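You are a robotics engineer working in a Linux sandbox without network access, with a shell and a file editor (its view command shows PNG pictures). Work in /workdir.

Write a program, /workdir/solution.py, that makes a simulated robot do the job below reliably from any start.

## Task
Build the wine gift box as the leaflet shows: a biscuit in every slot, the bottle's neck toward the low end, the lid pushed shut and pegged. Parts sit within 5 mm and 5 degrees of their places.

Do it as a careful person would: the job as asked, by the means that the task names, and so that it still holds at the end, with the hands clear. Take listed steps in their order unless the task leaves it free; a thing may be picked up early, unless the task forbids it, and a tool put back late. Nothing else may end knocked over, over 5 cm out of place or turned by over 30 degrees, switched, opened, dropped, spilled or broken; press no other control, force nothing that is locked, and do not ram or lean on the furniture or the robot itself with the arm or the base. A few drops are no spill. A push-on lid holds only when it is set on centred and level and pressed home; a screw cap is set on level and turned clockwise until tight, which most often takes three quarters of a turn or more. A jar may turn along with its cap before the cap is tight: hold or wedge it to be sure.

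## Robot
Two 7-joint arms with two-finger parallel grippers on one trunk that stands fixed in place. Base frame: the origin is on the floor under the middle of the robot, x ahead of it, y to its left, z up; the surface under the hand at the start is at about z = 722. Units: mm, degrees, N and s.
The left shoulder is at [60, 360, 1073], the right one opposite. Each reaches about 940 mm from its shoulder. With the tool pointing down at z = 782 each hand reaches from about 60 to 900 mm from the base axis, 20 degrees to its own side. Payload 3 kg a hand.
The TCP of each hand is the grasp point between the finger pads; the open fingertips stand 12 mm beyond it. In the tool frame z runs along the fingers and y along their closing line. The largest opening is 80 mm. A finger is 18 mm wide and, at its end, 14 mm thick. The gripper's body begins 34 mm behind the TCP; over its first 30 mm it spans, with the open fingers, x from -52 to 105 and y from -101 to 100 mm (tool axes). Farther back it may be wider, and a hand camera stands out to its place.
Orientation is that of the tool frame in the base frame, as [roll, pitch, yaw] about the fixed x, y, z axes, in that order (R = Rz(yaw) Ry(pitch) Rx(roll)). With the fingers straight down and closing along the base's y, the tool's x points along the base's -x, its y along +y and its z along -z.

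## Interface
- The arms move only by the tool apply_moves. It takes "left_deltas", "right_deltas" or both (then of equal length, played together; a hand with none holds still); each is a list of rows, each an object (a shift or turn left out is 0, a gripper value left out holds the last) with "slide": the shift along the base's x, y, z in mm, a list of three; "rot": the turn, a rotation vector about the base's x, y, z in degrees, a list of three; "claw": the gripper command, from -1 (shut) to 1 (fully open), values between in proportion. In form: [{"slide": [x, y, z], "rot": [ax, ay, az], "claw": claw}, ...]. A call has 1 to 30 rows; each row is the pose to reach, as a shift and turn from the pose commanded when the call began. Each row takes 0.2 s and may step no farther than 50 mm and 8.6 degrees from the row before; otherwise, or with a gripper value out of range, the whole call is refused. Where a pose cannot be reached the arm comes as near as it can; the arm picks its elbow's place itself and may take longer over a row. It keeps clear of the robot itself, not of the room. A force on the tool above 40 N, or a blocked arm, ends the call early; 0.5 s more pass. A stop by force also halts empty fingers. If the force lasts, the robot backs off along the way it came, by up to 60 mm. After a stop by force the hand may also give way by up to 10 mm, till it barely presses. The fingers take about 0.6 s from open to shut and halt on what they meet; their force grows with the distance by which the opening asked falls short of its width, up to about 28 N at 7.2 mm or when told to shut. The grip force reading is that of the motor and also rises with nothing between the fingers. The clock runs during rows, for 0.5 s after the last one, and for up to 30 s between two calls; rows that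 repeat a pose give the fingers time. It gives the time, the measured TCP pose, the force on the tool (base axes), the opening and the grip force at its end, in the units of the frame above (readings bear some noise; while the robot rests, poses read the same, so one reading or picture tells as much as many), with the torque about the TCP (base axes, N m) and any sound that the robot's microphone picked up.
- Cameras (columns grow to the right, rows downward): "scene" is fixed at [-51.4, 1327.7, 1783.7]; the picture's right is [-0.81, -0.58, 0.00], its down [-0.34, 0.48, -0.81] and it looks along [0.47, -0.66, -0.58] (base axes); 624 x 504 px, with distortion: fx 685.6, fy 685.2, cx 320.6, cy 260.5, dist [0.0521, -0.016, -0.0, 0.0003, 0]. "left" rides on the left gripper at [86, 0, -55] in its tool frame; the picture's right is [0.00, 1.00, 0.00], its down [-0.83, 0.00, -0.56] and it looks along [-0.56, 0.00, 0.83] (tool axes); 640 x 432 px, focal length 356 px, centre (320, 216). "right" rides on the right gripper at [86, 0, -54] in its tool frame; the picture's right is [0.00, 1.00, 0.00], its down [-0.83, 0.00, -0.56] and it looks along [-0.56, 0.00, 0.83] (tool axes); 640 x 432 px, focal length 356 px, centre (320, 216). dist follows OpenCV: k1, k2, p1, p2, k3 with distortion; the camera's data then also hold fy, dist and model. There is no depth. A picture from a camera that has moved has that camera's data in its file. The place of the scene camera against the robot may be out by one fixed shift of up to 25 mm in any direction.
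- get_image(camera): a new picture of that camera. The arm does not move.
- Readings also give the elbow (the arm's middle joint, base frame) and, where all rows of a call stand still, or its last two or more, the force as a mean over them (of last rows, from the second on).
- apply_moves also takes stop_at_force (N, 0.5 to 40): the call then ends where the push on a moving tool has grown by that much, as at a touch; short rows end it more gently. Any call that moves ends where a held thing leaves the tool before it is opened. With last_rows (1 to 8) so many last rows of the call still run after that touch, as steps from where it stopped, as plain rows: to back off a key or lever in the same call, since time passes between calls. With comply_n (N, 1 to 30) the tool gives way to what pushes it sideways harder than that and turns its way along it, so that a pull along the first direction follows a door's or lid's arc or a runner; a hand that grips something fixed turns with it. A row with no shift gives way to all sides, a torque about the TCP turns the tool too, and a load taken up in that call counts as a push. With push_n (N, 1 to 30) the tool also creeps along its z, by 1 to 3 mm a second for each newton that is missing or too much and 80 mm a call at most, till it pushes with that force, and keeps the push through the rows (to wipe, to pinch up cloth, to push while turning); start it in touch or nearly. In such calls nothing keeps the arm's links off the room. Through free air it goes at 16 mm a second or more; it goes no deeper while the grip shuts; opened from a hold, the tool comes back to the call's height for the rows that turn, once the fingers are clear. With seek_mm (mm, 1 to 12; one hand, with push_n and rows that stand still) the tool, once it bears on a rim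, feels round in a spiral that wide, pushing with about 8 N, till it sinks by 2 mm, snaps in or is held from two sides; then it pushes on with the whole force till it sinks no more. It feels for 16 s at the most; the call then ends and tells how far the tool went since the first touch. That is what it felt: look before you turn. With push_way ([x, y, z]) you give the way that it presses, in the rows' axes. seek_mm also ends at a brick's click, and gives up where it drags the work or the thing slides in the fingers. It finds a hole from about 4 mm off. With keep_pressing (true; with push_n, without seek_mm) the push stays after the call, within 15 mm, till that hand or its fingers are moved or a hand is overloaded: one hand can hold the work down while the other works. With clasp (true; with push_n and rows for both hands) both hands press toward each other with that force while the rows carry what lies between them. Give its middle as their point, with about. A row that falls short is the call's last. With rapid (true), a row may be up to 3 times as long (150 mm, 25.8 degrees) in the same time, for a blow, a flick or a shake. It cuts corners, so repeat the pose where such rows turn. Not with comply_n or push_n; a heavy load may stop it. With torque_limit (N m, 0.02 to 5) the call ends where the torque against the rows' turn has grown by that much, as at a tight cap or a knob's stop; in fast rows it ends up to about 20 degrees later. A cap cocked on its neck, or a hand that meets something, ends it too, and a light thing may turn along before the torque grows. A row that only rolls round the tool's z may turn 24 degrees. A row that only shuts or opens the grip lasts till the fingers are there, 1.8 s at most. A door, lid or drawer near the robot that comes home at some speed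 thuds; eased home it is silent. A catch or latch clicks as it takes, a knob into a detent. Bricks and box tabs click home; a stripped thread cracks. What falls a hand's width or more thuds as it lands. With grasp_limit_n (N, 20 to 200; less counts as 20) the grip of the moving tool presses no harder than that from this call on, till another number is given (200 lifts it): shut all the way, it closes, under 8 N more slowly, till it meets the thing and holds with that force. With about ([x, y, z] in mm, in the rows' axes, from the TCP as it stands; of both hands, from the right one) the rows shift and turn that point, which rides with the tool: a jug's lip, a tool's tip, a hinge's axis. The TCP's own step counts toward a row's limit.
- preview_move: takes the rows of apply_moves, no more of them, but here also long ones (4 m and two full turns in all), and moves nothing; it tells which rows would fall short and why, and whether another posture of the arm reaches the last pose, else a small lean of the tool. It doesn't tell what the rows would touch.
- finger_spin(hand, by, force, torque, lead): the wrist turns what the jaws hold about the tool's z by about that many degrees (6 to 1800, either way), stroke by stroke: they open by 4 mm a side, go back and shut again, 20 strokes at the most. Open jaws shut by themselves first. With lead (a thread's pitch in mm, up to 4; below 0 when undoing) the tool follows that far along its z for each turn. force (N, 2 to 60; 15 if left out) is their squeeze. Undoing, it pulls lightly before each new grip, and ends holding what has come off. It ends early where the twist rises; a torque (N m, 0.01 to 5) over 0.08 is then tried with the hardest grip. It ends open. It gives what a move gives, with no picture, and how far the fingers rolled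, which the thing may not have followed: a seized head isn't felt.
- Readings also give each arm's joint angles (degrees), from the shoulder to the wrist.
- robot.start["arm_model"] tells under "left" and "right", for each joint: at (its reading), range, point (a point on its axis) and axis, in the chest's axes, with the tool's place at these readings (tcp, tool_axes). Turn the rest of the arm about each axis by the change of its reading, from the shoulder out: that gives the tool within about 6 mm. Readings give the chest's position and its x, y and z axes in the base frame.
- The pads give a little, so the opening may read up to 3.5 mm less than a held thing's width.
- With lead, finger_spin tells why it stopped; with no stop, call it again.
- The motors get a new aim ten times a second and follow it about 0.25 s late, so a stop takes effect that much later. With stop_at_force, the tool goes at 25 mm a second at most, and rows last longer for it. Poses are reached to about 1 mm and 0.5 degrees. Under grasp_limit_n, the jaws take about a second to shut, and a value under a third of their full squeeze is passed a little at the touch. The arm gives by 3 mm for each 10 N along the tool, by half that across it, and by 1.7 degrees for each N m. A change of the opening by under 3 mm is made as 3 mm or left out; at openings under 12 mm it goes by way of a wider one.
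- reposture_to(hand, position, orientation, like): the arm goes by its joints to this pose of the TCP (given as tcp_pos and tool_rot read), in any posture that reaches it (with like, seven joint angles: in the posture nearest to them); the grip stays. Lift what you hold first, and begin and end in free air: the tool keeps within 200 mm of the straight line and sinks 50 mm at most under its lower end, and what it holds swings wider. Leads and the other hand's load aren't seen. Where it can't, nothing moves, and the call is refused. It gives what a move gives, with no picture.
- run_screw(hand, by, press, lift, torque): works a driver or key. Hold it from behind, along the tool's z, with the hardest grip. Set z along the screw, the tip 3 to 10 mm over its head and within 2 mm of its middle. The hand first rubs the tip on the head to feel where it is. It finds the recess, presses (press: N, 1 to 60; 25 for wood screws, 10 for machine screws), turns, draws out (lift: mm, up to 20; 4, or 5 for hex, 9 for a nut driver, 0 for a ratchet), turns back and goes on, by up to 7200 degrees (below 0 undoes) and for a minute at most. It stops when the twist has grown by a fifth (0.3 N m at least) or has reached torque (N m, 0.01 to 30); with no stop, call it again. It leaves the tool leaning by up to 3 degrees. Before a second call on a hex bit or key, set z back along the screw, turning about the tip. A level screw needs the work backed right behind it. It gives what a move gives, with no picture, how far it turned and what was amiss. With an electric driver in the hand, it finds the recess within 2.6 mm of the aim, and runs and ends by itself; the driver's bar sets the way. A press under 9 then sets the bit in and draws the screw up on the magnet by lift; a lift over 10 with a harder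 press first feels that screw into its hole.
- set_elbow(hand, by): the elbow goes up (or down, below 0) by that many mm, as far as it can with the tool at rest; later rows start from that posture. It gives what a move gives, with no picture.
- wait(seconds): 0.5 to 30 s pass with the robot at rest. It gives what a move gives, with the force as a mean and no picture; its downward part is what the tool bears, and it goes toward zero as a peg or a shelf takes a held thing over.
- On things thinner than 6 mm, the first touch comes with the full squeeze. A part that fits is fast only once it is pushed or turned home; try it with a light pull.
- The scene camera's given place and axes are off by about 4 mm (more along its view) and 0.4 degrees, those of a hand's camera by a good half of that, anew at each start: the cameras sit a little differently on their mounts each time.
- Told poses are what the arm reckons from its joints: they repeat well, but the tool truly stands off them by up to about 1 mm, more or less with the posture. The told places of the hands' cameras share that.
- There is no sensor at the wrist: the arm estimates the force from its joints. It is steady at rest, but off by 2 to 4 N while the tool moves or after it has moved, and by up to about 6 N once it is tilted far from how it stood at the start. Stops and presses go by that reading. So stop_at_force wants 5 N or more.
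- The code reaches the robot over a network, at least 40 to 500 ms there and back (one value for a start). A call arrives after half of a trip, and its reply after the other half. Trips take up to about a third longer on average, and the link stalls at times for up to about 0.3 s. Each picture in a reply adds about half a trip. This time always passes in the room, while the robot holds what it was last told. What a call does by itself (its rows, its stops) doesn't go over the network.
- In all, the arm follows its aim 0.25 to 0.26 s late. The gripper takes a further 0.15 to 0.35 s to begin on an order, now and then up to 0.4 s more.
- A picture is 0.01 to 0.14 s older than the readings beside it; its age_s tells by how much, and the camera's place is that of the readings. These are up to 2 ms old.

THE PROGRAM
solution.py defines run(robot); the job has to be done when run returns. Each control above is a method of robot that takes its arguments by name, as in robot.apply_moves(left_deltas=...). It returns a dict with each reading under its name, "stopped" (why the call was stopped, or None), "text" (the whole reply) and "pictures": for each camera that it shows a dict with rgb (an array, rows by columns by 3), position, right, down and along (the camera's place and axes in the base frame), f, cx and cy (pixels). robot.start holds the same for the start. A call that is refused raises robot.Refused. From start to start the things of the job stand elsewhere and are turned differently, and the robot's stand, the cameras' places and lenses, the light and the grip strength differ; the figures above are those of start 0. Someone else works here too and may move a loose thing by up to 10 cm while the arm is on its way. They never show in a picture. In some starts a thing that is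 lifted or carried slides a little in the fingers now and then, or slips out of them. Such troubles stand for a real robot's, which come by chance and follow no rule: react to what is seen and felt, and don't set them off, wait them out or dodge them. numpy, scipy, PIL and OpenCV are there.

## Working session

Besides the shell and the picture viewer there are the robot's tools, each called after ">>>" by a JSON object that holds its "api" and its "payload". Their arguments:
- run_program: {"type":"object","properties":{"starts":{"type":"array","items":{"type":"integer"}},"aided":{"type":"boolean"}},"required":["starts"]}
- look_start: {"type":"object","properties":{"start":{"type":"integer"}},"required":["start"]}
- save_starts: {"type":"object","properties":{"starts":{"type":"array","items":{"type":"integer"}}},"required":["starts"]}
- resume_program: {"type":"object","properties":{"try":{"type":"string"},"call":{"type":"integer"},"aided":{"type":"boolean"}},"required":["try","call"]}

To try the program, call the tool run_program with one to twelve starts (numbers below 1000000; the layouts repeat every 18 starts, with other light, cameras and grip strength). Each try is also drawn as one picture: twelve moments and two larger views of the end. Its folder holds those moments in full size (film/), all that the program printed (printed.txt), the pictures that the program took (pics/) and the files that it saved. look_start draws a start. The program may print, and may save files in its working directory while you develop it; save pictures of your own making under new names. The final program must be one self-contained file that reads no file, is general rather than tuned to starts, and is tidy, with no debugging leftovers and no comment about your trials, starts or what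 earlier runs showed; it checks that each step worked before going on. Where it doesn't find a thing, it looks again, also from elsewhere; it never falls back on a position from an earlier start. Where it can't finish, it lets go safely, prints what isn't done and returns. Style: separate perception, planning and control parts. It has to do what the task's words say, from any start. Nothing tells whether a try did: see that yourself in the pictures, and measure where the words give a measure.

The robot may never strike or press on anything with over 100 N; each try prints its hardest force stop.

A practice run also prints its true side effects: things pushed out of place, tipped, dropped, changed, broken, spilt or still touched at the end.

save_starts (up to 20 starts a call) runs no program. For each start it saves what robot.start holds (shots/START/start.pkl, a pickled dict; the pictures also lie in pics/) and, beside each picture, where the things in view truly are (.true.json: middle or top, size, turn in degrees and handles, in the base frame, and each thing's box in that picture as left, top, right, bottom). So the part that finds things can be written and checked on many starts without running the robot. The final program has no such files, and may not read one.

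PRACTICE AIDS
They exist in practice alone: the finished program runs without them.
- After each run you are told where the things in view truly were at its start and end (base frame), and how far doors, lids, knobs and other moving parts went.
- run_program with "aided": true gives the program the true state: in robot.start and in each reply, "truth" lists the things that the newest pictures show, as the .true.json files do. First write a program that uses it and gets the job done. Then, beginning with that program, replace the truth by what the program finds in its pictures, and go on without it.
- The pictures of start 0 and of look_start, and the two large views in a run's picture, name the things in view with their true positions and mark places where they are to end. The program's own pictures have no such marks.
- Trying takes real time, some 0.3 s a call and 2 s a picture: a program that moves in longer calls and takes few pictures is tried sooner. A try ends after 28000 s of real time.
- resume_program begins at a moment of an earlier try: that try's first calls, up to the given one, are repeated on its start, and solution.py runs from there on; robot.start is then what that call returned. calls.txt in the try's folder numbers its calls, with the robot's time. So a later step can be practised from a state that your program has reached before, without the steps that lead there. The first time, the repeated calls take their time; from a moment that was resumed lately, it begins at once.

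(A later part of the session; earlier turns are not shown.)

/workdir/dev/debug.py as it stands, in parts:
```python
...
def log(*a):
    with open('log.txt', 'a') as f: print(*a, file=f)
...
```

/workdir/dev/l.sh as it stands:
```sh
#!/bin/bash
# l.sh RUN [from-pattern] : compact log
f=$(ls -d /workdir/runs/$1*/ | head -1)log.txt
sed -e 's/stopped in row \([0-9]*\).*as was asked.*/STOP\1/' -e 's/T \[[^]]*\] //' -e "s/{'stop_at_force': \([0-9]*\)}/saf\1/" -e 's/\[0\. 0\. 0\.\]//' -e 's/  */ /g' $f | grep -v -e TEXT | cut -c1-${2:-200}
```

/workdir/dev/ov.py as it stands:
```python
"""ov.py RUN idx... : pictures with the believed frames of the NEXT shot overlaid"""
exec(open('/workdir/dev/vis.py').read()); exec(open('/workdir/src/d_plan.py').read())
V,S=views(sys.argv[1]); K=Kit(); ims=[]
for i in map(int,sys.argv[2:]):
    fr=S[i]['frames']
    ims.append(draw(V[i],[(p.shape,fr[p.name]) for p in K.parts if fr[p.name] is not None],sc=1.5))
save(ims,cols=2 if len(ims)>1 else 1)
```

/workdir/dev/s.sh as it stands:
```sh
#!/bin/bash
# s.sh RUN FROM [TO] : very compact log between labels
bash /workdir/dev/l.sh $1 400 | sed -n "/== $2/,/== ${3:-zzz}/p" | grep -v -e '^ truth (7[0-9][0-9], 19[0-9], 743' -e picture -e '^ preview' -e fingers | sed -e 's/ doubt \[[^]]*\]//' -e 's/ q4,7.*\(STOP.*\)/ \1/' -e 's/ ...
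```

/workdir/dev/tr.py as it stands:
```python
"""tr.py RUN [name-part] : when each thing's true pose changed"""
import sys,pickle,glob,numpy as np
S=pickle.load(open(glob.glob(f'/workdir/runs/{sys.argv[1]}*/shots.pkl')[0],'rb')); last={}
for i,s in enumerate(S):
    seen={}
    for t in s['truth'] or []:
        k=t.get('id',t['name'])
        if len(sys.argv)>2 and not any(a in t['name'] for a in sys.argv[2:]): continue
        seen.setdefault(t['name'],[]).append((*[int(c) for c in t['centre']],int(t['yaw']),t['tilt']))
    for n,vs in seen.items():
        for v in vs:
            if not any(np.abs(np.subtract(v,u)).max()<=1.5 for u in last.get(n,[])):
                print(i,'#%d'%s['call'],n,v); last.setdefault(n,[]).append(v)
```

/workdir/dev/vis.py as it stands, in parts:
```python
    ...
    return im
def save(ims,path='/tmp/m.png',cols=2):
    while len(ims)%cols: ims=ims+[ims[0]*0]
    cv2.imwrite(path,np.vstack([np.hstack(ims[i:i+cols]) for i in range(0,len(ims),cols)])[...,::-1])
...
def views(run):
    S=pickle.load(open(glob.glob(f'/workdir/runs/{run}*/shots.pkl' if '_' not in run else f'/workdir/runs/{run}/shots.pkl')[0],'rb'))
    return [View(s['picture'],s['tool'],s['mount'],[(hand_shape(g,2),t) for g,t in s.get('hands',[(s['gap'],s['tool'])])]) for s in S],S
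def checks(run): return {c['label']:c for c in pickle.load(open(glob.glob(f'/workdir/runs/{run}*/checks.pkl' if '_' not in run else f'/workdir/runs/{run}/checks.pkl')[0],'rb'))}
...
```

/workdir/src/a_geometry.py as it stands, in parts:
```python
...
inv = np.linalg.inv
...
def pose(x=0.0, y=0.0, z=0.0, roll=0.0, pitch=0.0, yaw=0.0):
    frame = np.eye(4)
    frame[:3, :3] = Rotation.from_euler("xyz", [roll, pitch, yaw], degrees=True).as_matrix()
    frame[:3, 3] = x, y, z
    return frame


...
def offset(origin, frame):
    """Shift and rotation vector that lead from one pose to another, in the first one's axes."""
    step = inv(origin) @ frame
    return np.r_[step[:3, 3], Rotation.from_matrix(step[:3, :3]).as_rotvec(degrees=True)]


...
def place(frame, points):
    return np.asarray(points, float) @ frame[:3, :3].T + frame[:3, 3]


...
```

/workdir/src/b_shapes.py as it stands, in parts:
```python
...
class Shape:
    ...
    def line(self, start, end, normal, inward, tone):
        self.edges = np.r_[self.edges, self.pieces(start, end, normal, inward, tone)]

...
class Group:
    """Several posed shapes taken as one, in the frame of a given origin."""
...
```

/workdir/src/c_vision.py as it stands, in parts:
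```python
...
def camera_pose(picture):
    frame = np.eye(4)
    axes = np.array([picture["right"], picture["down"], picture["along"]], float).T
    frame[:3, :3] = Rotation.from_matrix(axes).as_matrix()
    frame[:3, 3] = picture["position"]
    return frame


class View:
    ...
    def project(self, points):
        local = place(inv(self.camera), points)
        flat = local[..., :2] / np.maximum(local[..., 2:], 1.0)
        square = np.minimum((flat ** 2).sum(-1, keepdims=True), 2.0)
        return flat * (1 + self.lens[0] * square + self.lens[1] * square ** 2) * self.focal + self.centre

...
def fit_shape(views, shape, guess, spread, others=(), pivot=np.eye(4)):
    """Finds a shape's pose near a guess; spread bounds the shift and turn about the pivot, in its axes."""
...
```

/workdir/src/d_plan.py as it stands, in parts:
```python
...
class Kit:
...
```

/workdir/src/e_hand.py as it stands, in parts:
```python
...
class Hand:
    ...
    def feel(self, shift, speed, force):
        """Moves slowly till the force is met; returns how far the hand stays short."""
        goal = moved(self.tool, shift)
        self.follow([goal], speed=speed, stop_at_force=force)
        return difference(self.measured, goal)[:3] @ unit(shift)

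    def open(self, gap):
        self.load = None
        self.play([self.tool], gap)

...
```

```bash
cd /workdir && bash dev/s.sh 019_start17 low_end | tail -42 | cut -c1-170; python3 dev/tr.py 019_start17 yoke | tail -12
```

```text
 fit near side [0.11 0.11 -0.1 0.08 0.04 -0.01] 128/150
 truth (722, 189, 797, -89, 0) (832, 192, 797, 91, 0)
 held [0.01 0 -0.05 0 0.15 0 ] [0.16 0 0.15 0 0.17 0 ] 46/57
 truth (777, 262, 842, 2, 0) (800, 555, 761, 0, 0)
 aside -0.01 0.42
 height -4.87
 attempt body_yoke 75.3 1 -0.1 -0.79 -5.01 -0.1 0.15 0.06
#465 l n20 [0 0 -51.89] saf8 -> [743.7 261.4 810.3] [-179.9 -3.3 -177.8] F [0.3 0.8 2.2] gap 8.0 44.0
 short -0.94
#466 l n1 [0 0 0.] -0.52 -> [743.8 261.4 810.5] [-179.9 -3.3 -177.8] F [0.5 0.9 2.3] gap 19.0 0.0
#467 l n9 [0 0 68.5] -> [744.2 260.8 879.3] [-179.9 -3.3 -177.8] F [0.8 0.1 0.7] gap 19.0 0.1
 fit bottom [0.06 -0.53 1.11 0 0 0.07] 189/235
 fit register [0.35 -0.01 0.21 -0.02 -0.01 0.03] 214/249
#470 r n16 [-261.24 -392.7 62.39] [-31.24 21.86 -47.87] -> [479.5 -300.1 1000.5] [180 0.1 -150.2] F [-1.1 -0.5 0 ] gap 80.2 0.0
 fit seated body yoke [0.51 2.37 6.2 0.74 2.37 -1.24] 26/47
 truth (776, 262, 781, 1, 6) (800, 555, 761, 0, 0)
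>> not seated body yoke
== body_yoke at call 470 t=673.6 real 741
grip neck yoke [769.24 554.97 791.43 0 0 0.4 ] 0
#472 l n14 [25.18 293.77 -53.31] [0.07 -3.15 -1.74] -0.42 -> [769.1 555.6 826.2] [-180 0 -179.4] F [2.2 -0.5 0.9] gap 23.2 0.1
 fit neck yoke [2.4 -0.44 0.7 0 0 -0.23] 34/36
 truth (776, 262, 781, 1, 6) (800, 555, 761, 0, 0)
#474 l n2 [2.4 -0.32 -18.3 ] [0 0 -0.23] -> [771.5 554.3 807.3] [-180 0 -179.9] F [1.4 0.2 0.9] gap 23.2 0.1
#475 l n6 [0 0 -16.] saf12 -> [771.2 554.6 792. ] [179.9 0 -179.9] F [2.4 0.2 3. ] gap 23.2 0.0
#476 l n1 [0 0 0.] -1.0 -> [771.2 554.6 791.9] [179.9 0 -179.9] F [2.4 0.1 3. ] gap 8.0 43.5
#477 l n2 [0 0 0.] -> [771.2 554.6 791.9] [179.9 0 -179.9] F [2.5 0.3 3. ] gap 8.0 43.7
#478 l n5 [0 0 25.] -> [771.2 554.9 817.1] [-180 0 -179.9] F [0.1 0.2 0 ] gap 8.0 44.0
#479 l n20 [-21.22 -437.57 98.63] [0 0 2.14] -> [759.1 290.9 915.4] F [1.7 -1. 0.7] gap 0.0 34.0stopped in row 13 (left hand): the held thing left the
#480 l n5 [0 0 30.] -> [759. 290.6 945.3] [179.7 0.1 -178.4] F [1.4 0.2 -0.7] gap 0.0 34.1
grip neck yoke [769.24 554.97 791.43 0 0 0.4 ] 0
#482 l n13 [10.14 264.07 -118.97] [-0.3 0.09 -1.2 ] -0.42 -> [769. 555.1 826.4] [179.8 -0.1 -179.5] F [-0.1 0 1.2] gap 23.2 0.1
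 fit neck yoke [-2.51 -0.81 -0.29 0 0 -0.5 ] 11/36
 truth (776, 262, 781, 1, 6) (785, 346, 761, 1, 0)
#485 l n8 [-23.11 -14.68 139.66] [-0.53 3.98 14.42] 1.0 -> [745.7 540.1 966.1] [180 -3.8 -165.4] F [1.5 0.3 -0.3] gap 80.2 0.1
 fit find neck yoke [795.78 536.83 735.19 0 0 -88.94] 24/86
#488 l n11 [21.15 -51.93 -5.52] [3.31 -3.97 49.99] 1.0 -> [767. 488.5 960.4] [179.9 1.3 -115.2] F [1.6 -0.4 1.6] gap 80.2 0.1
 fit find neck yoke [772.39 555.84 737.2 0 0 -179.36] 39/122
#491 l n17 [-30.62 107.91 0 ] [-0.08 0.1 -100 ] 1.0 -> [736.5 596.4 960.6] [179.9 0.8 144.9] F [1.7 0.1 0.6] gap 80.2 0.0
 fit find neck yoke [786.33 598.2 735.03 0 0 0.5 ] 64/218
#494 l n10 [56.21 -29.67 11.24] [12.57 8.74 -39.77] 1.0 -> [793.3 566.7 971.5] [-180 -14.2 104.9] F [2. 0 1.3] gap 80.2 0.0
 fit find neck yoke [795.19 558.49 733.5 0 0 -179.58] 72/245
>> trouble: the neck yoke was not found
100 #344 walnut body yoke (774, 262, 877, 1, 0)
102 #348 walnut body yoke (776, 262, 867, 1, 0)
104 #352 walnut body yoke (777, 263, 857, 2, 0)
108 #358 walnut body yoke (777, 262, 851, 2, 0)
110 #363 walnut body yoke (777, 262, 855, 2, 0)
126 #398 walnut body yoke (779, 263, 845, 2, 3)
128 #401 walnut body yoke (778, 263, 855, 2, 2)
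144 #437 walnut body yoke (776, 260, 855, 2, 0)
154 #459 walnut body yoke (777, 260, 852, 2, 0)
156 #463 walnut body yoke (777, 262, 842, 2, 0)
158 #468 walnut body yoke (776, 262, 781, 1, 6)
161 #483 walnut neck yoke (785, 346, 761, 1, 0)
```

```bash
cd /workdir && cat > dev/att.py <<'E'
"""att.py RUNPREFIX... : scatter of attempts"""
import sys,glob,numpy as np,cv2
rows={}
for pre in sys.argv[1:]:
  for f in sorted(glob.glob(f'/workdir/runs/{pre}*/log.txt')):
    for l in open(f):
        if l.startswith('   attempt'):
            w=l.split(); k=w[1].split('_')[-1] if 'side' in w[1] or 'end' in w[1] else w[1].split('_')[0]
            rows.setdefault(f"{k}@{float(w[2]):.0f}",[]).append((int(f.split('start')[1].split('/')[0]),*map(float,w[3:])))
tiles=[]
for k,r in rows.items():
    r=np.array(r); print(k,len(r),'through',int(r[:,1].sum()),'mean ok',r[r[:,1]==1,2:].mean(0).round(2),'sd',r[r[:,1]==1,2:].std(0).round(2))
    if r[:,1].mean()>.9: continue
    for a,b,n in ((2,3,'x,y'),(3,7,'y,yaw')):
        im=np.full((400,400,3),255,np.uint8)
        for g in range(0,401,100): cv2.line(im,(g,0),(g,400),(200,200,200)); cv2.line(im,(0,g),(400,g),(200,200,200))
        for q in r: cv2.putText(im,str(int(q[0])%100),(int(196+100*q[a]),int(204-100*q[b])),0,.42,(0,150,0) if q[1] else (0,0,255),2 if q[1] else 1)
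        cv2.putText(im,k+' '+n,(5,15),0,.5,(0,0,0)); tiles.append(im)
while len(tiles)%4: tiles.append(np.zeros((400,400,3),np.uint8))
cv2.imwrite('/tmp/m.png',np.vstack([np.hstack(tiles[i:i+4]) for i in range(0,len(tiles),4)]))
E
python3 dev/att.py 019; bash dev/s.sh 019_start4 near_side tall_end | grep -v -e 'truth (7[27]' | cut -c1-170 | tail -24
```

```text
biscuit@12 47 through 47 mean ok [-0.05 -0.02 -5.   -0.01  0.01 -0.03] sd [0.25 0.28 0.36 0.12 0.11 0.16]
side@12 32 through 14 mean ok [ 0.14 -0.05 -5.25  0.02 -0.   -0.1 ] sd [0.39 0.23 0.21 0.15 0.17 0.12]
end@90 15 through 14 mean ok [ 0.11  0.01 -5.37  0.06 -0.03  0.11] sd [0.33 0.29 0.3  0.12 0.13 0.21]
end@12 15 through 14 mean ok [-0.08 -0.14 -5.25 -0.01  0.05 -0.1 ] sd [0.25 0.5  0.68 0.13 0.18 0.12]
body@90 7 through 7 mean ok [ 0.24  0.06 -5.31 -0.01  0.05  0.  ] sd [0.33 0.28 0.37 0.18 0.19 0.11]
body@75 48 through 7 mean ok [ 0.23 -0.39 -5.23  0.03 -0.01 -0.01] sd [0.44 0.4  0.33 0.09 0.15 0.13]
neck@90 6 through 6 mean ok [ 0.1   0.02 -5.4  -0.03 -0.03  0.03] sd [0.27 0.22 0.33 0.09 0.13 0.11]
neck@75 22 through 6 mean ok [-0.1  -0.12 -5.27 -0.13 -0.04 -0.01] sd [0.41 0.46 0.25 0.07 0.16 0.1 ]
bottle@78 6 through 6 mean ok [-0.02  0.21 -5.52 -0.02 -0.    0.05] sd [0.33 0.36 0.33 0.09 0.12 0.17]
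peg@15 7 through 6 mean ok [ 0.21  0.03 -5.16  0.04 -0.   -0.05] sd [0.22 0.37 0.24 0.18 0.15 0.19]
 fit register [0.6 0.32 0.14 0.17 0.18 -0.06] 137/162
 fit far side [-0.07 0.01 -0.02 0.04 0.01 -0.06] 116/133
 fit near side [-0.61 0.12 0.06 0.08 0.01 0.02] 55/69
 held [1.26 0 0.65 0 1.28 0 ] [0.14 0 0.21 0 0.28 0 ] 38/65
 miss [0.69 0.84 2.19 0.03 -1.28 0.16]
#331 l n2 [0.69 0.84 2.19] [0.03 -1.28 0.16] -> [777.1 327.3 853.1] [-180 1.3 -178.8] F [-0.7 -1.3 -1.2] gap 14.6 40.7
#332 l n7 [0 0 -10.] saf8 -> [776.9 326.6 845.6] [-179.9 1.7 -178.3] F [-2.2 -1. 4.5] gap 14.6 40.9
 fit bottom [-3.87 -1.12 -0.58 0 0 -0.56] 38/71
 fit register [0.45 0.77 1.54 0.02 -0.46 -0.09] 86/139
 fit far side [-0.48 0.33 -0.04 0.39 -0.03 -0.16] 72/122
 fit near side [0.67 -0.03 -0.05 -0.01 -0.01 -0.01] 51/70
 held [0.03 0 1.3 0 1.33 0 ] [0.16 0 0.2 0 0.2 0 ] 36/56
 height -4.60
 attempt tall_end 11.5 1 0.01 -1.06 -3.29 -0.1 -0.2 0.19
#335 l n5 [0 0 -7.29] saf8 -> [777.3 326.8 845.7] [-179.9 1.6 -178.3] F [-1.1 -0.8 1.6] gap 14.6 40.4 STOP4
 short 9.10
#336 l n1 [0 0 0.] -0.37 -> [777.5 327.1 844.6] [-179.9 1.6 -178.3] F [-0.9 -1. -0.1] gap 24.6 0.1
#337 l n8 [0 0 50.] -> [777. 327. 894.8] [-179.9 1.6 -178.3] F [0.3 -0.1 -0.9] gap 24.6 0.0
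 fit bottom [3.92 1.87 -1.04 0 0 0.02] 100/110
 fit register [-1.04 -0.16 -2. 0.01 0.37 -0.07] 133/147
#340 r n18 [-263.93 -463.16 66.86] [-31.09 22.09 -47.56] -> [479.9 -300 1000.3] [-179.7 -0.1 -150 ] F [-0.4 -0.8 -1.8] gap 80.0 0.1
 fit seated tall end [-1.74 6.88 -3.25 -3.52 1.24 2.93] 44/96
>> not seated tall end
== tall_end at call 340 t=567.7 real 552
```

View /tmp/m.png

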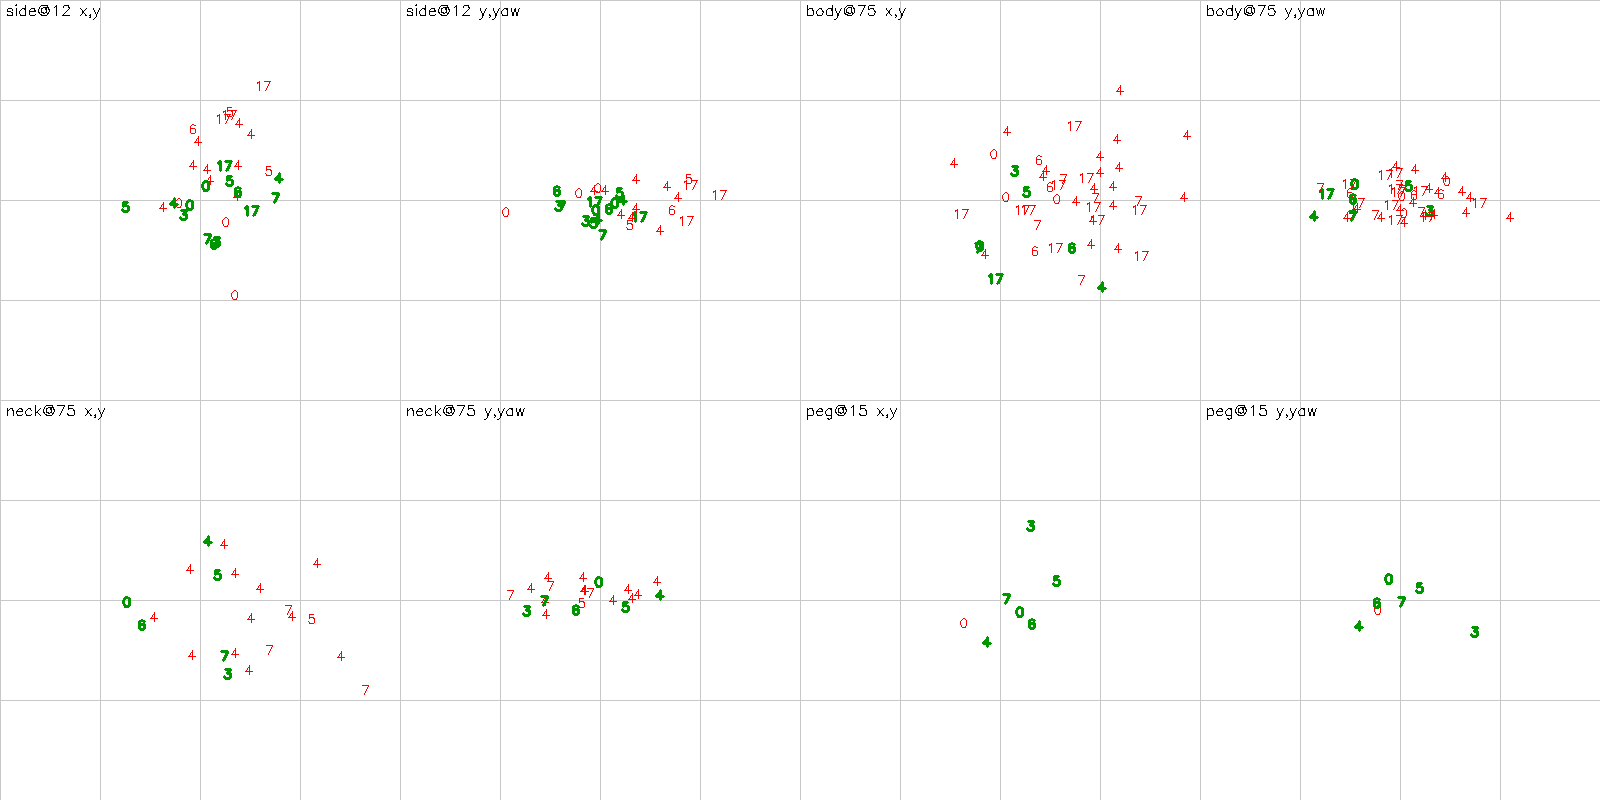

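```bash
cd /workdir && cat > dev/ear.py <<'E'
exec(open('/workdir/dev/vis.py').read()); exec(open('/workdir/src/d_plan.py').read())
import re
run,name=sys.argv[1:3]; V,S=views(run); L=open(glob.glob(f'/workdir/runs/{run}/log.txt')[0]).read().splitlines()
pics=[];out=[]
for l in L:
    m=re.match(r'#\d+ picture (\d+) (\w+)',l)
    if m and m[2]=='left': pics.append(int(m[1]))
    if 'stop_at_force' in l: before=pics[-1] if pics else None
    if l.startswith('   attempt '+name) and ' 75.3 ' in l: out.append((before,l.split()[3:]))
ims=[]
for i,a in out[:int(sys.argv[3]) if len(sys.argv)>3 else 24]:
    v=V[i]; fr=S[i+2]['frames'] ; side=fr['near side']; yk=S[i]['frames'][name.replace('_',' ')]
    c=min((v.project(place(side,(x,5,90))) for x in (72,-72)),key=lambda p:abs(p[0]-320)).astype(int)
    im=cv2.resize(np.clip(255*(v.rgb[c[1]-30:c[1]+30,c[0]-32:c[0]+32]/255)**.6,0,255).astype(np.uint8),None,fx=4,fy=4,interpolation=cv2.INTER_CUBIC)
    cv2.putText(im,f"{i} {a[0]} x{a[1]} y{a[2]}",(3,14),0,.45,(0,120,0) if a[0]=='1' else (255,0,0),1); ims.append(im)
save(ims,cols=6)
E
python3 dev/ear.py 019_start4 body_yoke
```

```text
(no output)
```

View /tmp/m.png

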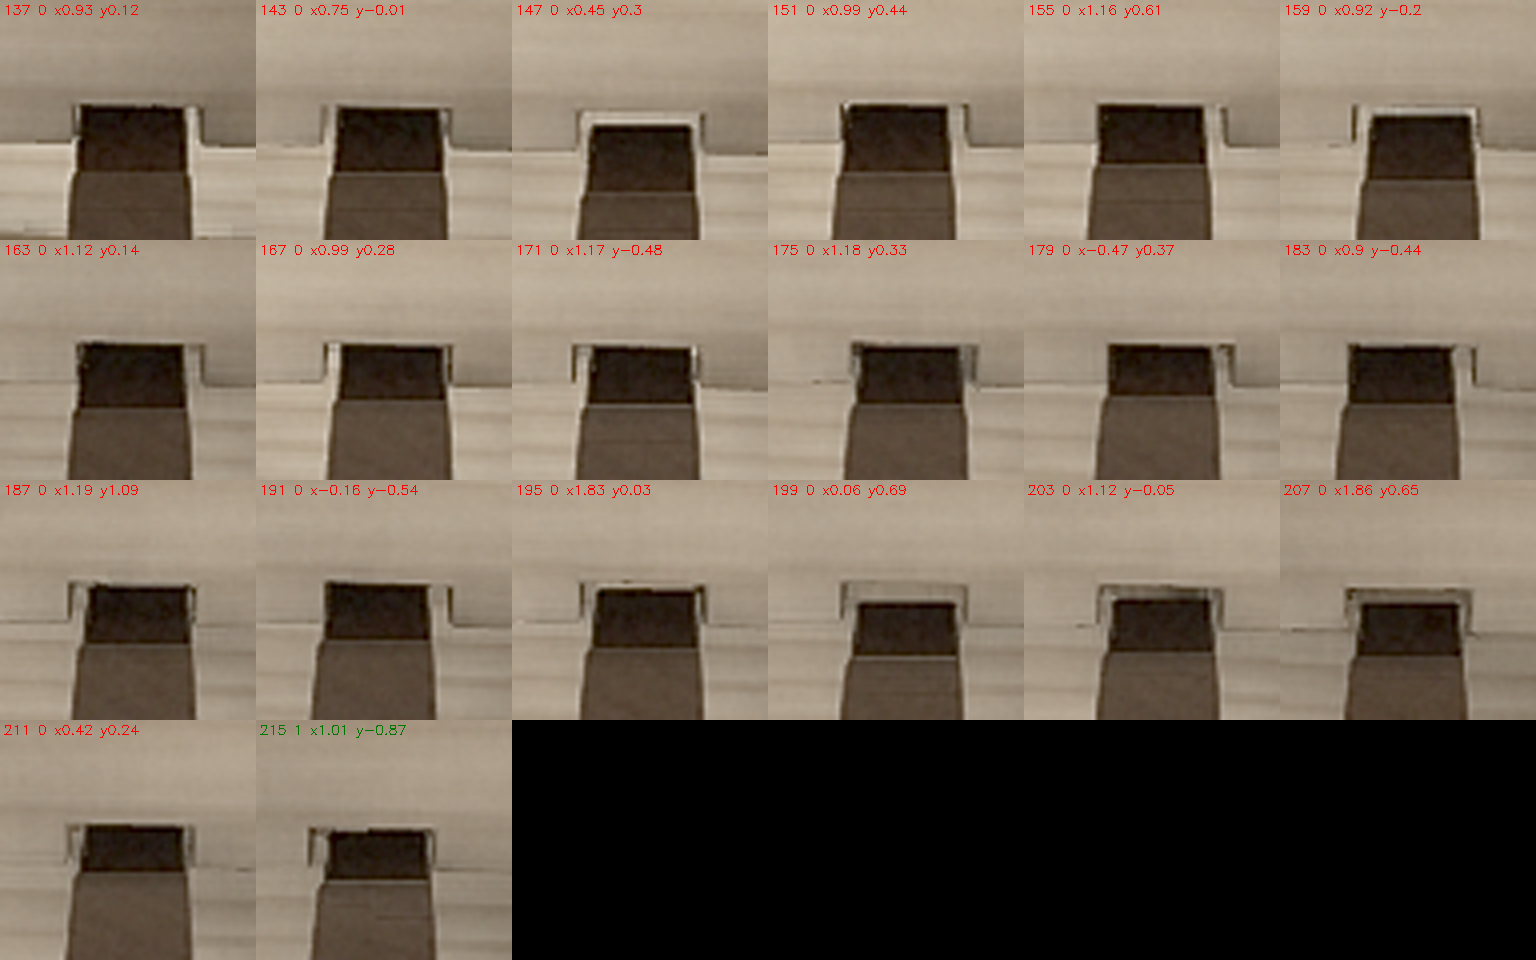

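```bash
cd /workdir && for r in 019_start4 019_start17; do sed -n '/== low_end/,/== body_yoke/p' runs/$r/log.txt | grep -A1 -e "stop_at_force" | grep -v TEXT | grep ' n7 ' | sed -e "s/.*-> //" -e 's/lag \[[^]]*\]//' -e 's/gap.*q4,7[ 0-9.-]*//' | cut -c1-125; echo; done; python3 dev/tr.py 019_start4 side | tail -12; python3 dev/ov.py 019_start4 143 144
```

```text
[745.7 262.1 877.2]  [ 179.8   -0.1 -177.7] F [-0.6 -1.1  0.8] T [ 0.03 -0.09  0.05] 
[745.9 261.8 863.3]  [ 179.8    0.4 -177.7] F [-2.1 -1.1  3. ] T [ 0.06 -0.42 -0.1 ] 
[746.6 262.3 865. ]  [ 179.9   -2.4 -178.2] F [-0.7 -0.8  3.3] T [ 0.05 -0.23  0.04] 
[747.  263.  868.2]  [ 179.8   -4.  -177.7] F [-0.4  0.2  1. ] T [-0.07 -0.11 -0.01] stopped in row 7 (left hand): the force 
[746.7 261.7 868.4]  [ 179.8   -4.  -177.2] F [-0.7  0.1  0.5] T [0.03 0.04 0.05] stopped in row 7 (left hand): the force on 
[746.6 262.5 864.8]  [ 179.8   -3.3 -177.7] F [-0.4 -0.7  3.9] T [ 0.03 -0.18  0.01] 
[746.7 261.4 868.1]  [ 179.8   -4.5 -177.7] F [-0.1 -0.8  0.1] T [ 0.01  0.08 -0.01] stopped in row 7 (left hand): the force 
[747. 262. 868.]  [-179.8   -5.1 -177.2] F [0.5 0.7 0.8] T [-0.15  0.15 -0.13] stopped in row 7 (left hand): the force on the
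[746.2 262.7 864.3]  [-179.8   -4.1 -177.7] F [-1.5 -1.   2.9] T [ 0.05 -0.33  0.08] 
[747.1 262.8 864. ]  [ 179.8   -5.3 -177.2] F [-1.1  0.2  4.9] T [-0.02 -0.18  0.06] 
[747.6 262.  867.6]  [ 179.6   -7.1 -177.6] F [-0.5 -0.5  0.7] T [-0.05 -0.04  0.  ] stopped in row 7 (left hand): the force 
[746.8 262.4 867.5]  [-179.9   -7.2 -177.2] F [-0.5  0.1  0.3] T [-0.04 -0.11  0.02] stopped in row 7 (left hand): the force 
[747.1 262.6 867.6]  [-179.8   -6.7 -178.2] F [ 0.3 -0.9 -0.1] T [ 0.06  0.16 -0.02] stopped in row 7 (left hand): the force 
[747.5 264.3 868.1]  [-179.8   -6.8 -178.2] F [-1.  -0.5  1.4] T [ 0.   -0.14  0.  ] stopped in row 7 (left hand): the force 
[745.9 262.5 867.9]  [-179.9   -7.3 -178.2] F [ 0.2 -0.5 -0.3] T [-0.11  0.06 -0.05] stopped in row 7 (left hand): the force 
[747.8 263.  864.3]  [-179.8   -6.2 -178.2] F [-0.7 -1.5  3. ] T [ 0.   -0.21  0.08] 
[746.9 263.1 863.8]  [-179.9   -7.  -177.4] F [-1.1 -0.6  3.3] T [-0.04 -0.3   0.05] 
[748.  262.5 868.2]  [-180.    -8.6 -177.3] F [-1.2 -1.2  0.6] T [ 0.06 -0.01 -0.2 ] stopped in row 7 (left hand): the force 
[748.5 264.2 868. ]  [-180.    -8.6 -178.3] F [-0.8 -1.  -0.9] T [ 0.05 -0.03 -0.03] stopped in row 7 (left hand): the force 
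[746.7 263.2 863.7]  [ 180.    -8.  -178.3] F [-0.8 -0.8  3.4] T [-0.11 -0.27 -0.03] 
[747.3 262.6 862. ]  [ 179.9   -9.4 -179.3] F [ 0.4 -1.4  0.4] T [0.05 0.02 0.14] 

[742.6 261.7 878.6]  [-179.9    0.1 -177.7] F [0.8 0.4 2.5] T [ 0.03  0.18 -0.01] 
[743.2 260.6 868.6]  [-180.    -0.1 -177.3] F [-0.8  0.7  3.4] T [-0.01 -0.03  0.06] stopped in row 7 (left hand): the force 
[743.8 260.4 868.6]  [ 180.    -0.1 -177.3] F [0.9 0.  2. ] T [-0.03  0.23  0.07] stopped in row 7 (left hand): the force on 
[743.5 260.9 868.7]  [ 180.    -0.2 -177.8] F [ 0.5 -0.8  1.7] T [0.09 0.1  0.05] stopped in row 7 (left hand): the force on 
[743.4 260.5 868.6]  [-180.     0.  -177.8] F [ 1.1 -0.1  2.7] T [0.01 0.18 0.01] stopped in row 7 (left hand): the force on 
[744.2 261.6 865. ]  [-179.7    0.  -177.8] F [-0.9  0.6  5.4] T [ 0.03 -0.23  0.08] 
[743.  260.9 868.6]  [ 179.9   -2.9 -177.9] F [ 0.8 -0.3  1.7] T [-0.13  0.12  0.05] stopped in row 7 (left hand): the force 
[744.3 259.6 868.4]  [ 179.9   -2.9 -177.9] F [1.5 0.4 1.3] T [-0.1   0.34  0.04] stopped in row 7 (left hand): the force on 
[743.7 262.1 868.4]  [-179.9   -2.8 -177.9] F [0.3 0.  2.3] T [-0.15  0.25  0.09] stopped in row 7 (left hand): the force on 
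[743.5 260.1 868.4]  [-179.9   -2.9 -177.4] F [ 0.8 -0.2  2.1] T [-0.03  0.09  0.05] stopped in row 7 (left hand): the force 
[744.3 261.5 868.1]  [-179.8   -2.9 -178. ] F [-0.7 -0.9  1.7] T [-0.05  0.02 -0.04] stopped in row 7 (left hand): the force 
[743.  260.8 868.5]  [-179.9   -3.3 -177.8] F [1.3 0.  2.7] T [-0.02  0.28 -0.04] stopped in row 7 (left hand): the force on 
[743.7 261.2 863.2]  [-179.9   -3.3 -177.8] F [ 0.4 -0.4  2.6] T [0.03 0.06 0.1 ] 

61 #243 trimmed box side (724, 188, 824, -89, 0)
63 #247 trimmed box side (725, 189, 813, -89, 0)
65 #252 trimmed box side (724, 190, 815, -88, 0)
67 #257 trimmed box side (724, 190, 805, -89, 1)
73 #269 trimmed box side (723, 189, 813, -89, 0)
79 #282 trimmed box side (723, 188, 816, -89, 1)
81 #286 trimmed box side (724, 191, 813, -89, 1)
85 #296 trimmed box side (724, 189, 803, -89, 0)
87 #301 trimmed box side (724, 189, 797, -89, 0)
100 #333 trimmed box side (840, 191, 797, 91, 7)
123 #388 trimmed box side (835, 191, 797, 91, 1)
288 #777 trimmed box side (725, 191, 797, -89, 0)
```

View /tmp/m.png

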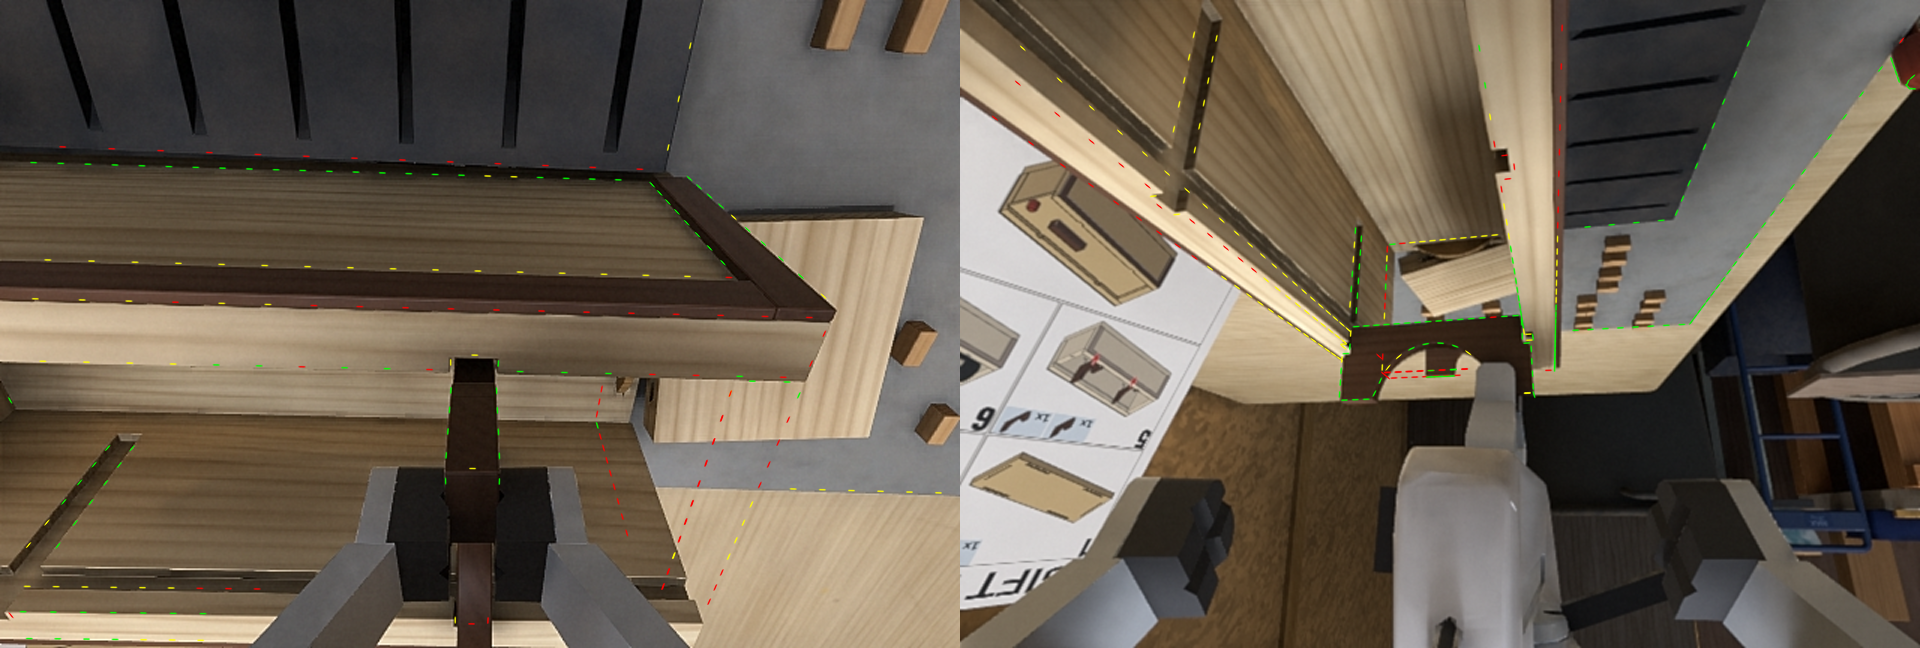

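```bash
cd /workdir && python3 dev/ov.py 019_start4 98 99 100 101; sed -n '/#327/,/#337/p' runs/019_start4/log.txt | grep -e '^#' -e truth | cut -c1-260 | sed -e 's/q4,7[ 0-9.-]*//' -e 's/  */ /g'
```

```text
#327 t549.2 l n2 [0.36 0.23 0. ] [ 0. -0.12 -0.16] -> [776.3 326.3 919.9] lag [-0.2 -0.4 -0.3] [ 179.9 0.4 -178.7] F [-0.3 0.4 0.6] T [-0.12 -0.01 -0.03] gap 14.6 40.8 
#328 t553.3 l n16 [ 0. 0. -68.49] [0. 0. 0.] {'stop_at_force': 8} -> [776.3 326.2 850.5] lag [-0.2 -0.5 -1.2] [ 179.9 0.4 -178.8] F [-0.6 -1.1 0.2] T [ 0.05 -0.01 0.02] gap 14.6 40.4 
#329 picture 98 left
 truth (778, 189, 743, -89, 0)
#330 picture 99 right
 truth (724, 189, 797, -89, 0) (834, 192, 797, 91, 0)
 truth (724, 189, 797, -89, 0) (834, 192, 797, 91, 0)
 truth (777, 326, 813, 1, 1) (800, 498, 771, 0, 0)
#331 t557.4 l n2 [0.69 0.84 2.19] [ 0.03 -1.28 0.16] -> [777.1 327.3 853.1] lag [-0. -0.2 -0.8] [-180. 1.3 -178.8] F [-0.7 -1.3 -1.2] T [ 0.03 0.05 -0.12] gap 14.6 40.7 
#332 t559.7 l n7 [ 0. 0. -10.] [0. 0. 0.] {'stop_at_force': 8} -> [776.9 326.6 845.6] lag [-0.2 -0.9 1.7] [-179.9 1.7 -178.3] F [-2.2 -1. 4.5] T [0. 0. 0.04] gap 14.6 40.9 
#333 picture 100 left
 truth (779, 189, 743, -89, 0)
#334 picture 101 right
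 truth (724, 189, 797, -89, 0) (840, 191, 797, 91, 8)
 truth (724, 189, 797, -89, 0) (840, 191, 797, 91, 8)
 truth (778, 326, 807, 2, 2) (800, 498, 771, 0, 0)
#335 t563.8 l n5 [ 0. 0. -7.29] [0. 0. 0.] {'stop_at_force': 8} -> [777.3 326.8 845.7] lag [ 0.2 -0.7 0. ] [-179.9 1.6 -178.3] F [-1.1 -0.8 1.6] T [0.01 0.04 0.01] gap 14.6 40.4 stopped in row 4 (left hand): the force on the tool chang
#336 t565.2 l n1 [0. 0. 0.] [0. 0. 0.] -0.375 -> [777.5 327.1 844.6] lag [ 0.4 -0.4 -1.1] [-179.9 1.6 -178.3] F [-0.9 -1. -0.1] T [ 0.04 -0.13 0.02] gap 24.6 0.1 
#337 t567.7 l n8 [ 0. 0. 50.] [0. 0. 0.] -> [777. 327. 894.8] lag [-0.1 -0.5 -0.9] [-179.9 1.6 -178.3] F [ 0.3 -0.1 -0.9] T [-0.02 0.06 -0.28] gap 24.6 0.0 
```

View /tmp/m.png

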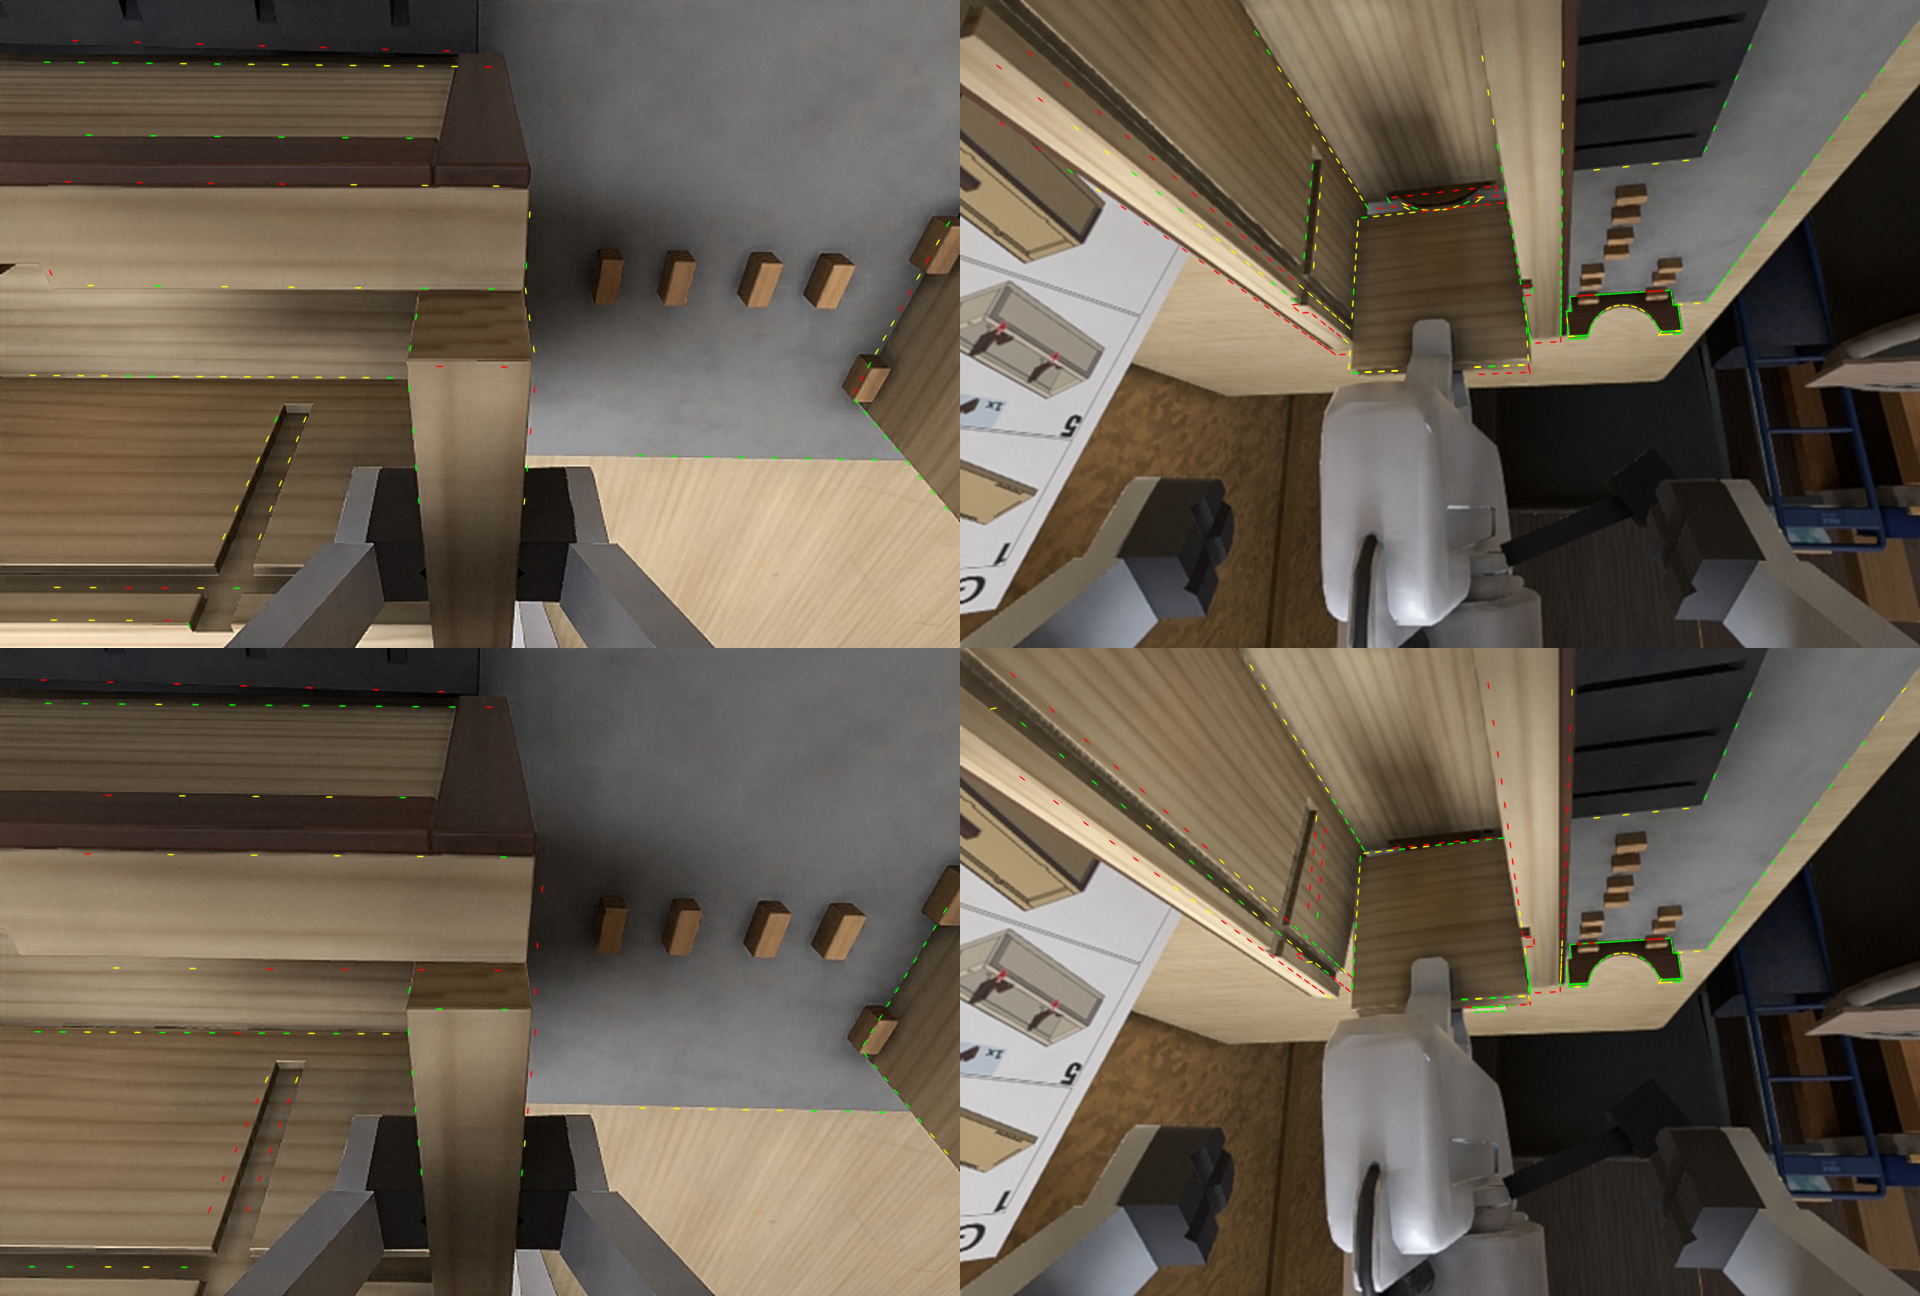

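```bash
cd /workdir && cat > /tmp/t1.py <<'E'
exec(open('/workdir/dev/vis.py').read()); exec(open('/workdir/src/d_plan.py').read())
import re
def lag_log(run):
    L=open(f'/workdir/runs/{run}/log.txt').read().splitlines(); out={}; last={}
    for l in L:
        m=re.match(r'#\d+ t[\d.]+ (\w) .*-> \[([^]]*)\] lag \[[^]]*\] \[([^]]*)\]',l)
        if m: last[m[1]]=pose(*map(float,m[2].split()),*map(float,m[3].split()))
        m=re.match(r'#\d+ picture (\d+) (\w)',l)
        if m: out[int(m[1])]=last.get(m[2])
    return out
for run,lab0,lab1 in (('019_start17','low_end','body_yoke'),('019_start7','body_yoke','neck_yoke'),('019_start0','low_end','body_yoke')):
    V,S=views(run); C=checks(run); M=lag_log(run); K=Kit()
    idx=[i for i,s in enumerate(S) if C[lab0]['call']<s['call']<C[lab1]['call'] and s['hand']=='left'][2:-1]
    fr=S[idx[0]]['frames']
    for p in K.parts: p.frame=fr[p.name]
    mem=[K.bottom,*K.sides,*K.ends]; G=Group([(m.shape,m.frame) for m in mem],K.bottom.frame)
    told=inv(M[0])@camera_pose(S[0]['picture'])
    res={'cmd':[],'read':[],'cam':[]}
    for i in idx:
        v=V[i]; cmd=v.tool
        for k,t in (('cmd',cmd),('read',M[i]),('cam',camera_pose(S[i]['picture'])@inv(told))):
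            v.tool=t; v.hands[0]=(v.hands[0][0],t)
            yk=[(y.shape,t@inv(cmd)@S[i]['frames'][y.name]) for y in K.yokes]
            f=fit_shape([v],G,K.bottom.frame,(3,3,1.5,0,0,1.5),yk)
            res[k].append(offset(K.bottom.frame@pose(72 if lab1=='neck_yoke' else -72),f.frame@pose(72 if lab1=='neck_yoke' else -72))[[0,1,2,5]])
    for k,r in res.items(): r=np.array(r); print(run,k,len(r),'sd',r.std(0),'step sd',np.diff(r,axis=0).std(0)/1.41)
E
python3 /tmp/t1.py
```

```text
019_start17 cmd 28 sd [0.43 0.39 0.39 0.2 ] step sd [0.37 0.4  0.36 0.18]
019_start17 read 28 sd [0.13 0.13 0.11 0.05] step sd [0.13 0.12 0.11 0.03]
019_start17 cam 28 sd [0.1  0.14 0.16 0.03] step sd [0.1  0.13 0.11 0.02]
019_start7 cmd 11 sd [0.49 0.71 0.33 0.11] step sd [0.59 0.84 0.33 0.11]
019_start7 read 11 sd [0.19 0.11 0.49 0.03] step sd [0.17 0.06 0.54 0.03]
019_start7 cam 11 sd [0.22 0.18 0.36 0.07] step sd [0.26 0.21 0.4  0.07]
019_start0 cmd 14 sd [0.34 0.54 0.43 0.19] step sd [0.34 0.55 0.39 0.17]
019_start0 read 14 sd [0.35 0.31 0.45 0.07] step sd [0.32 0.3  0.47 0.08]
019_start0 cam 14 sd [0.25 0.28 0.39 0.06] step sd [0.26 0.3  0.42 0.05]
```

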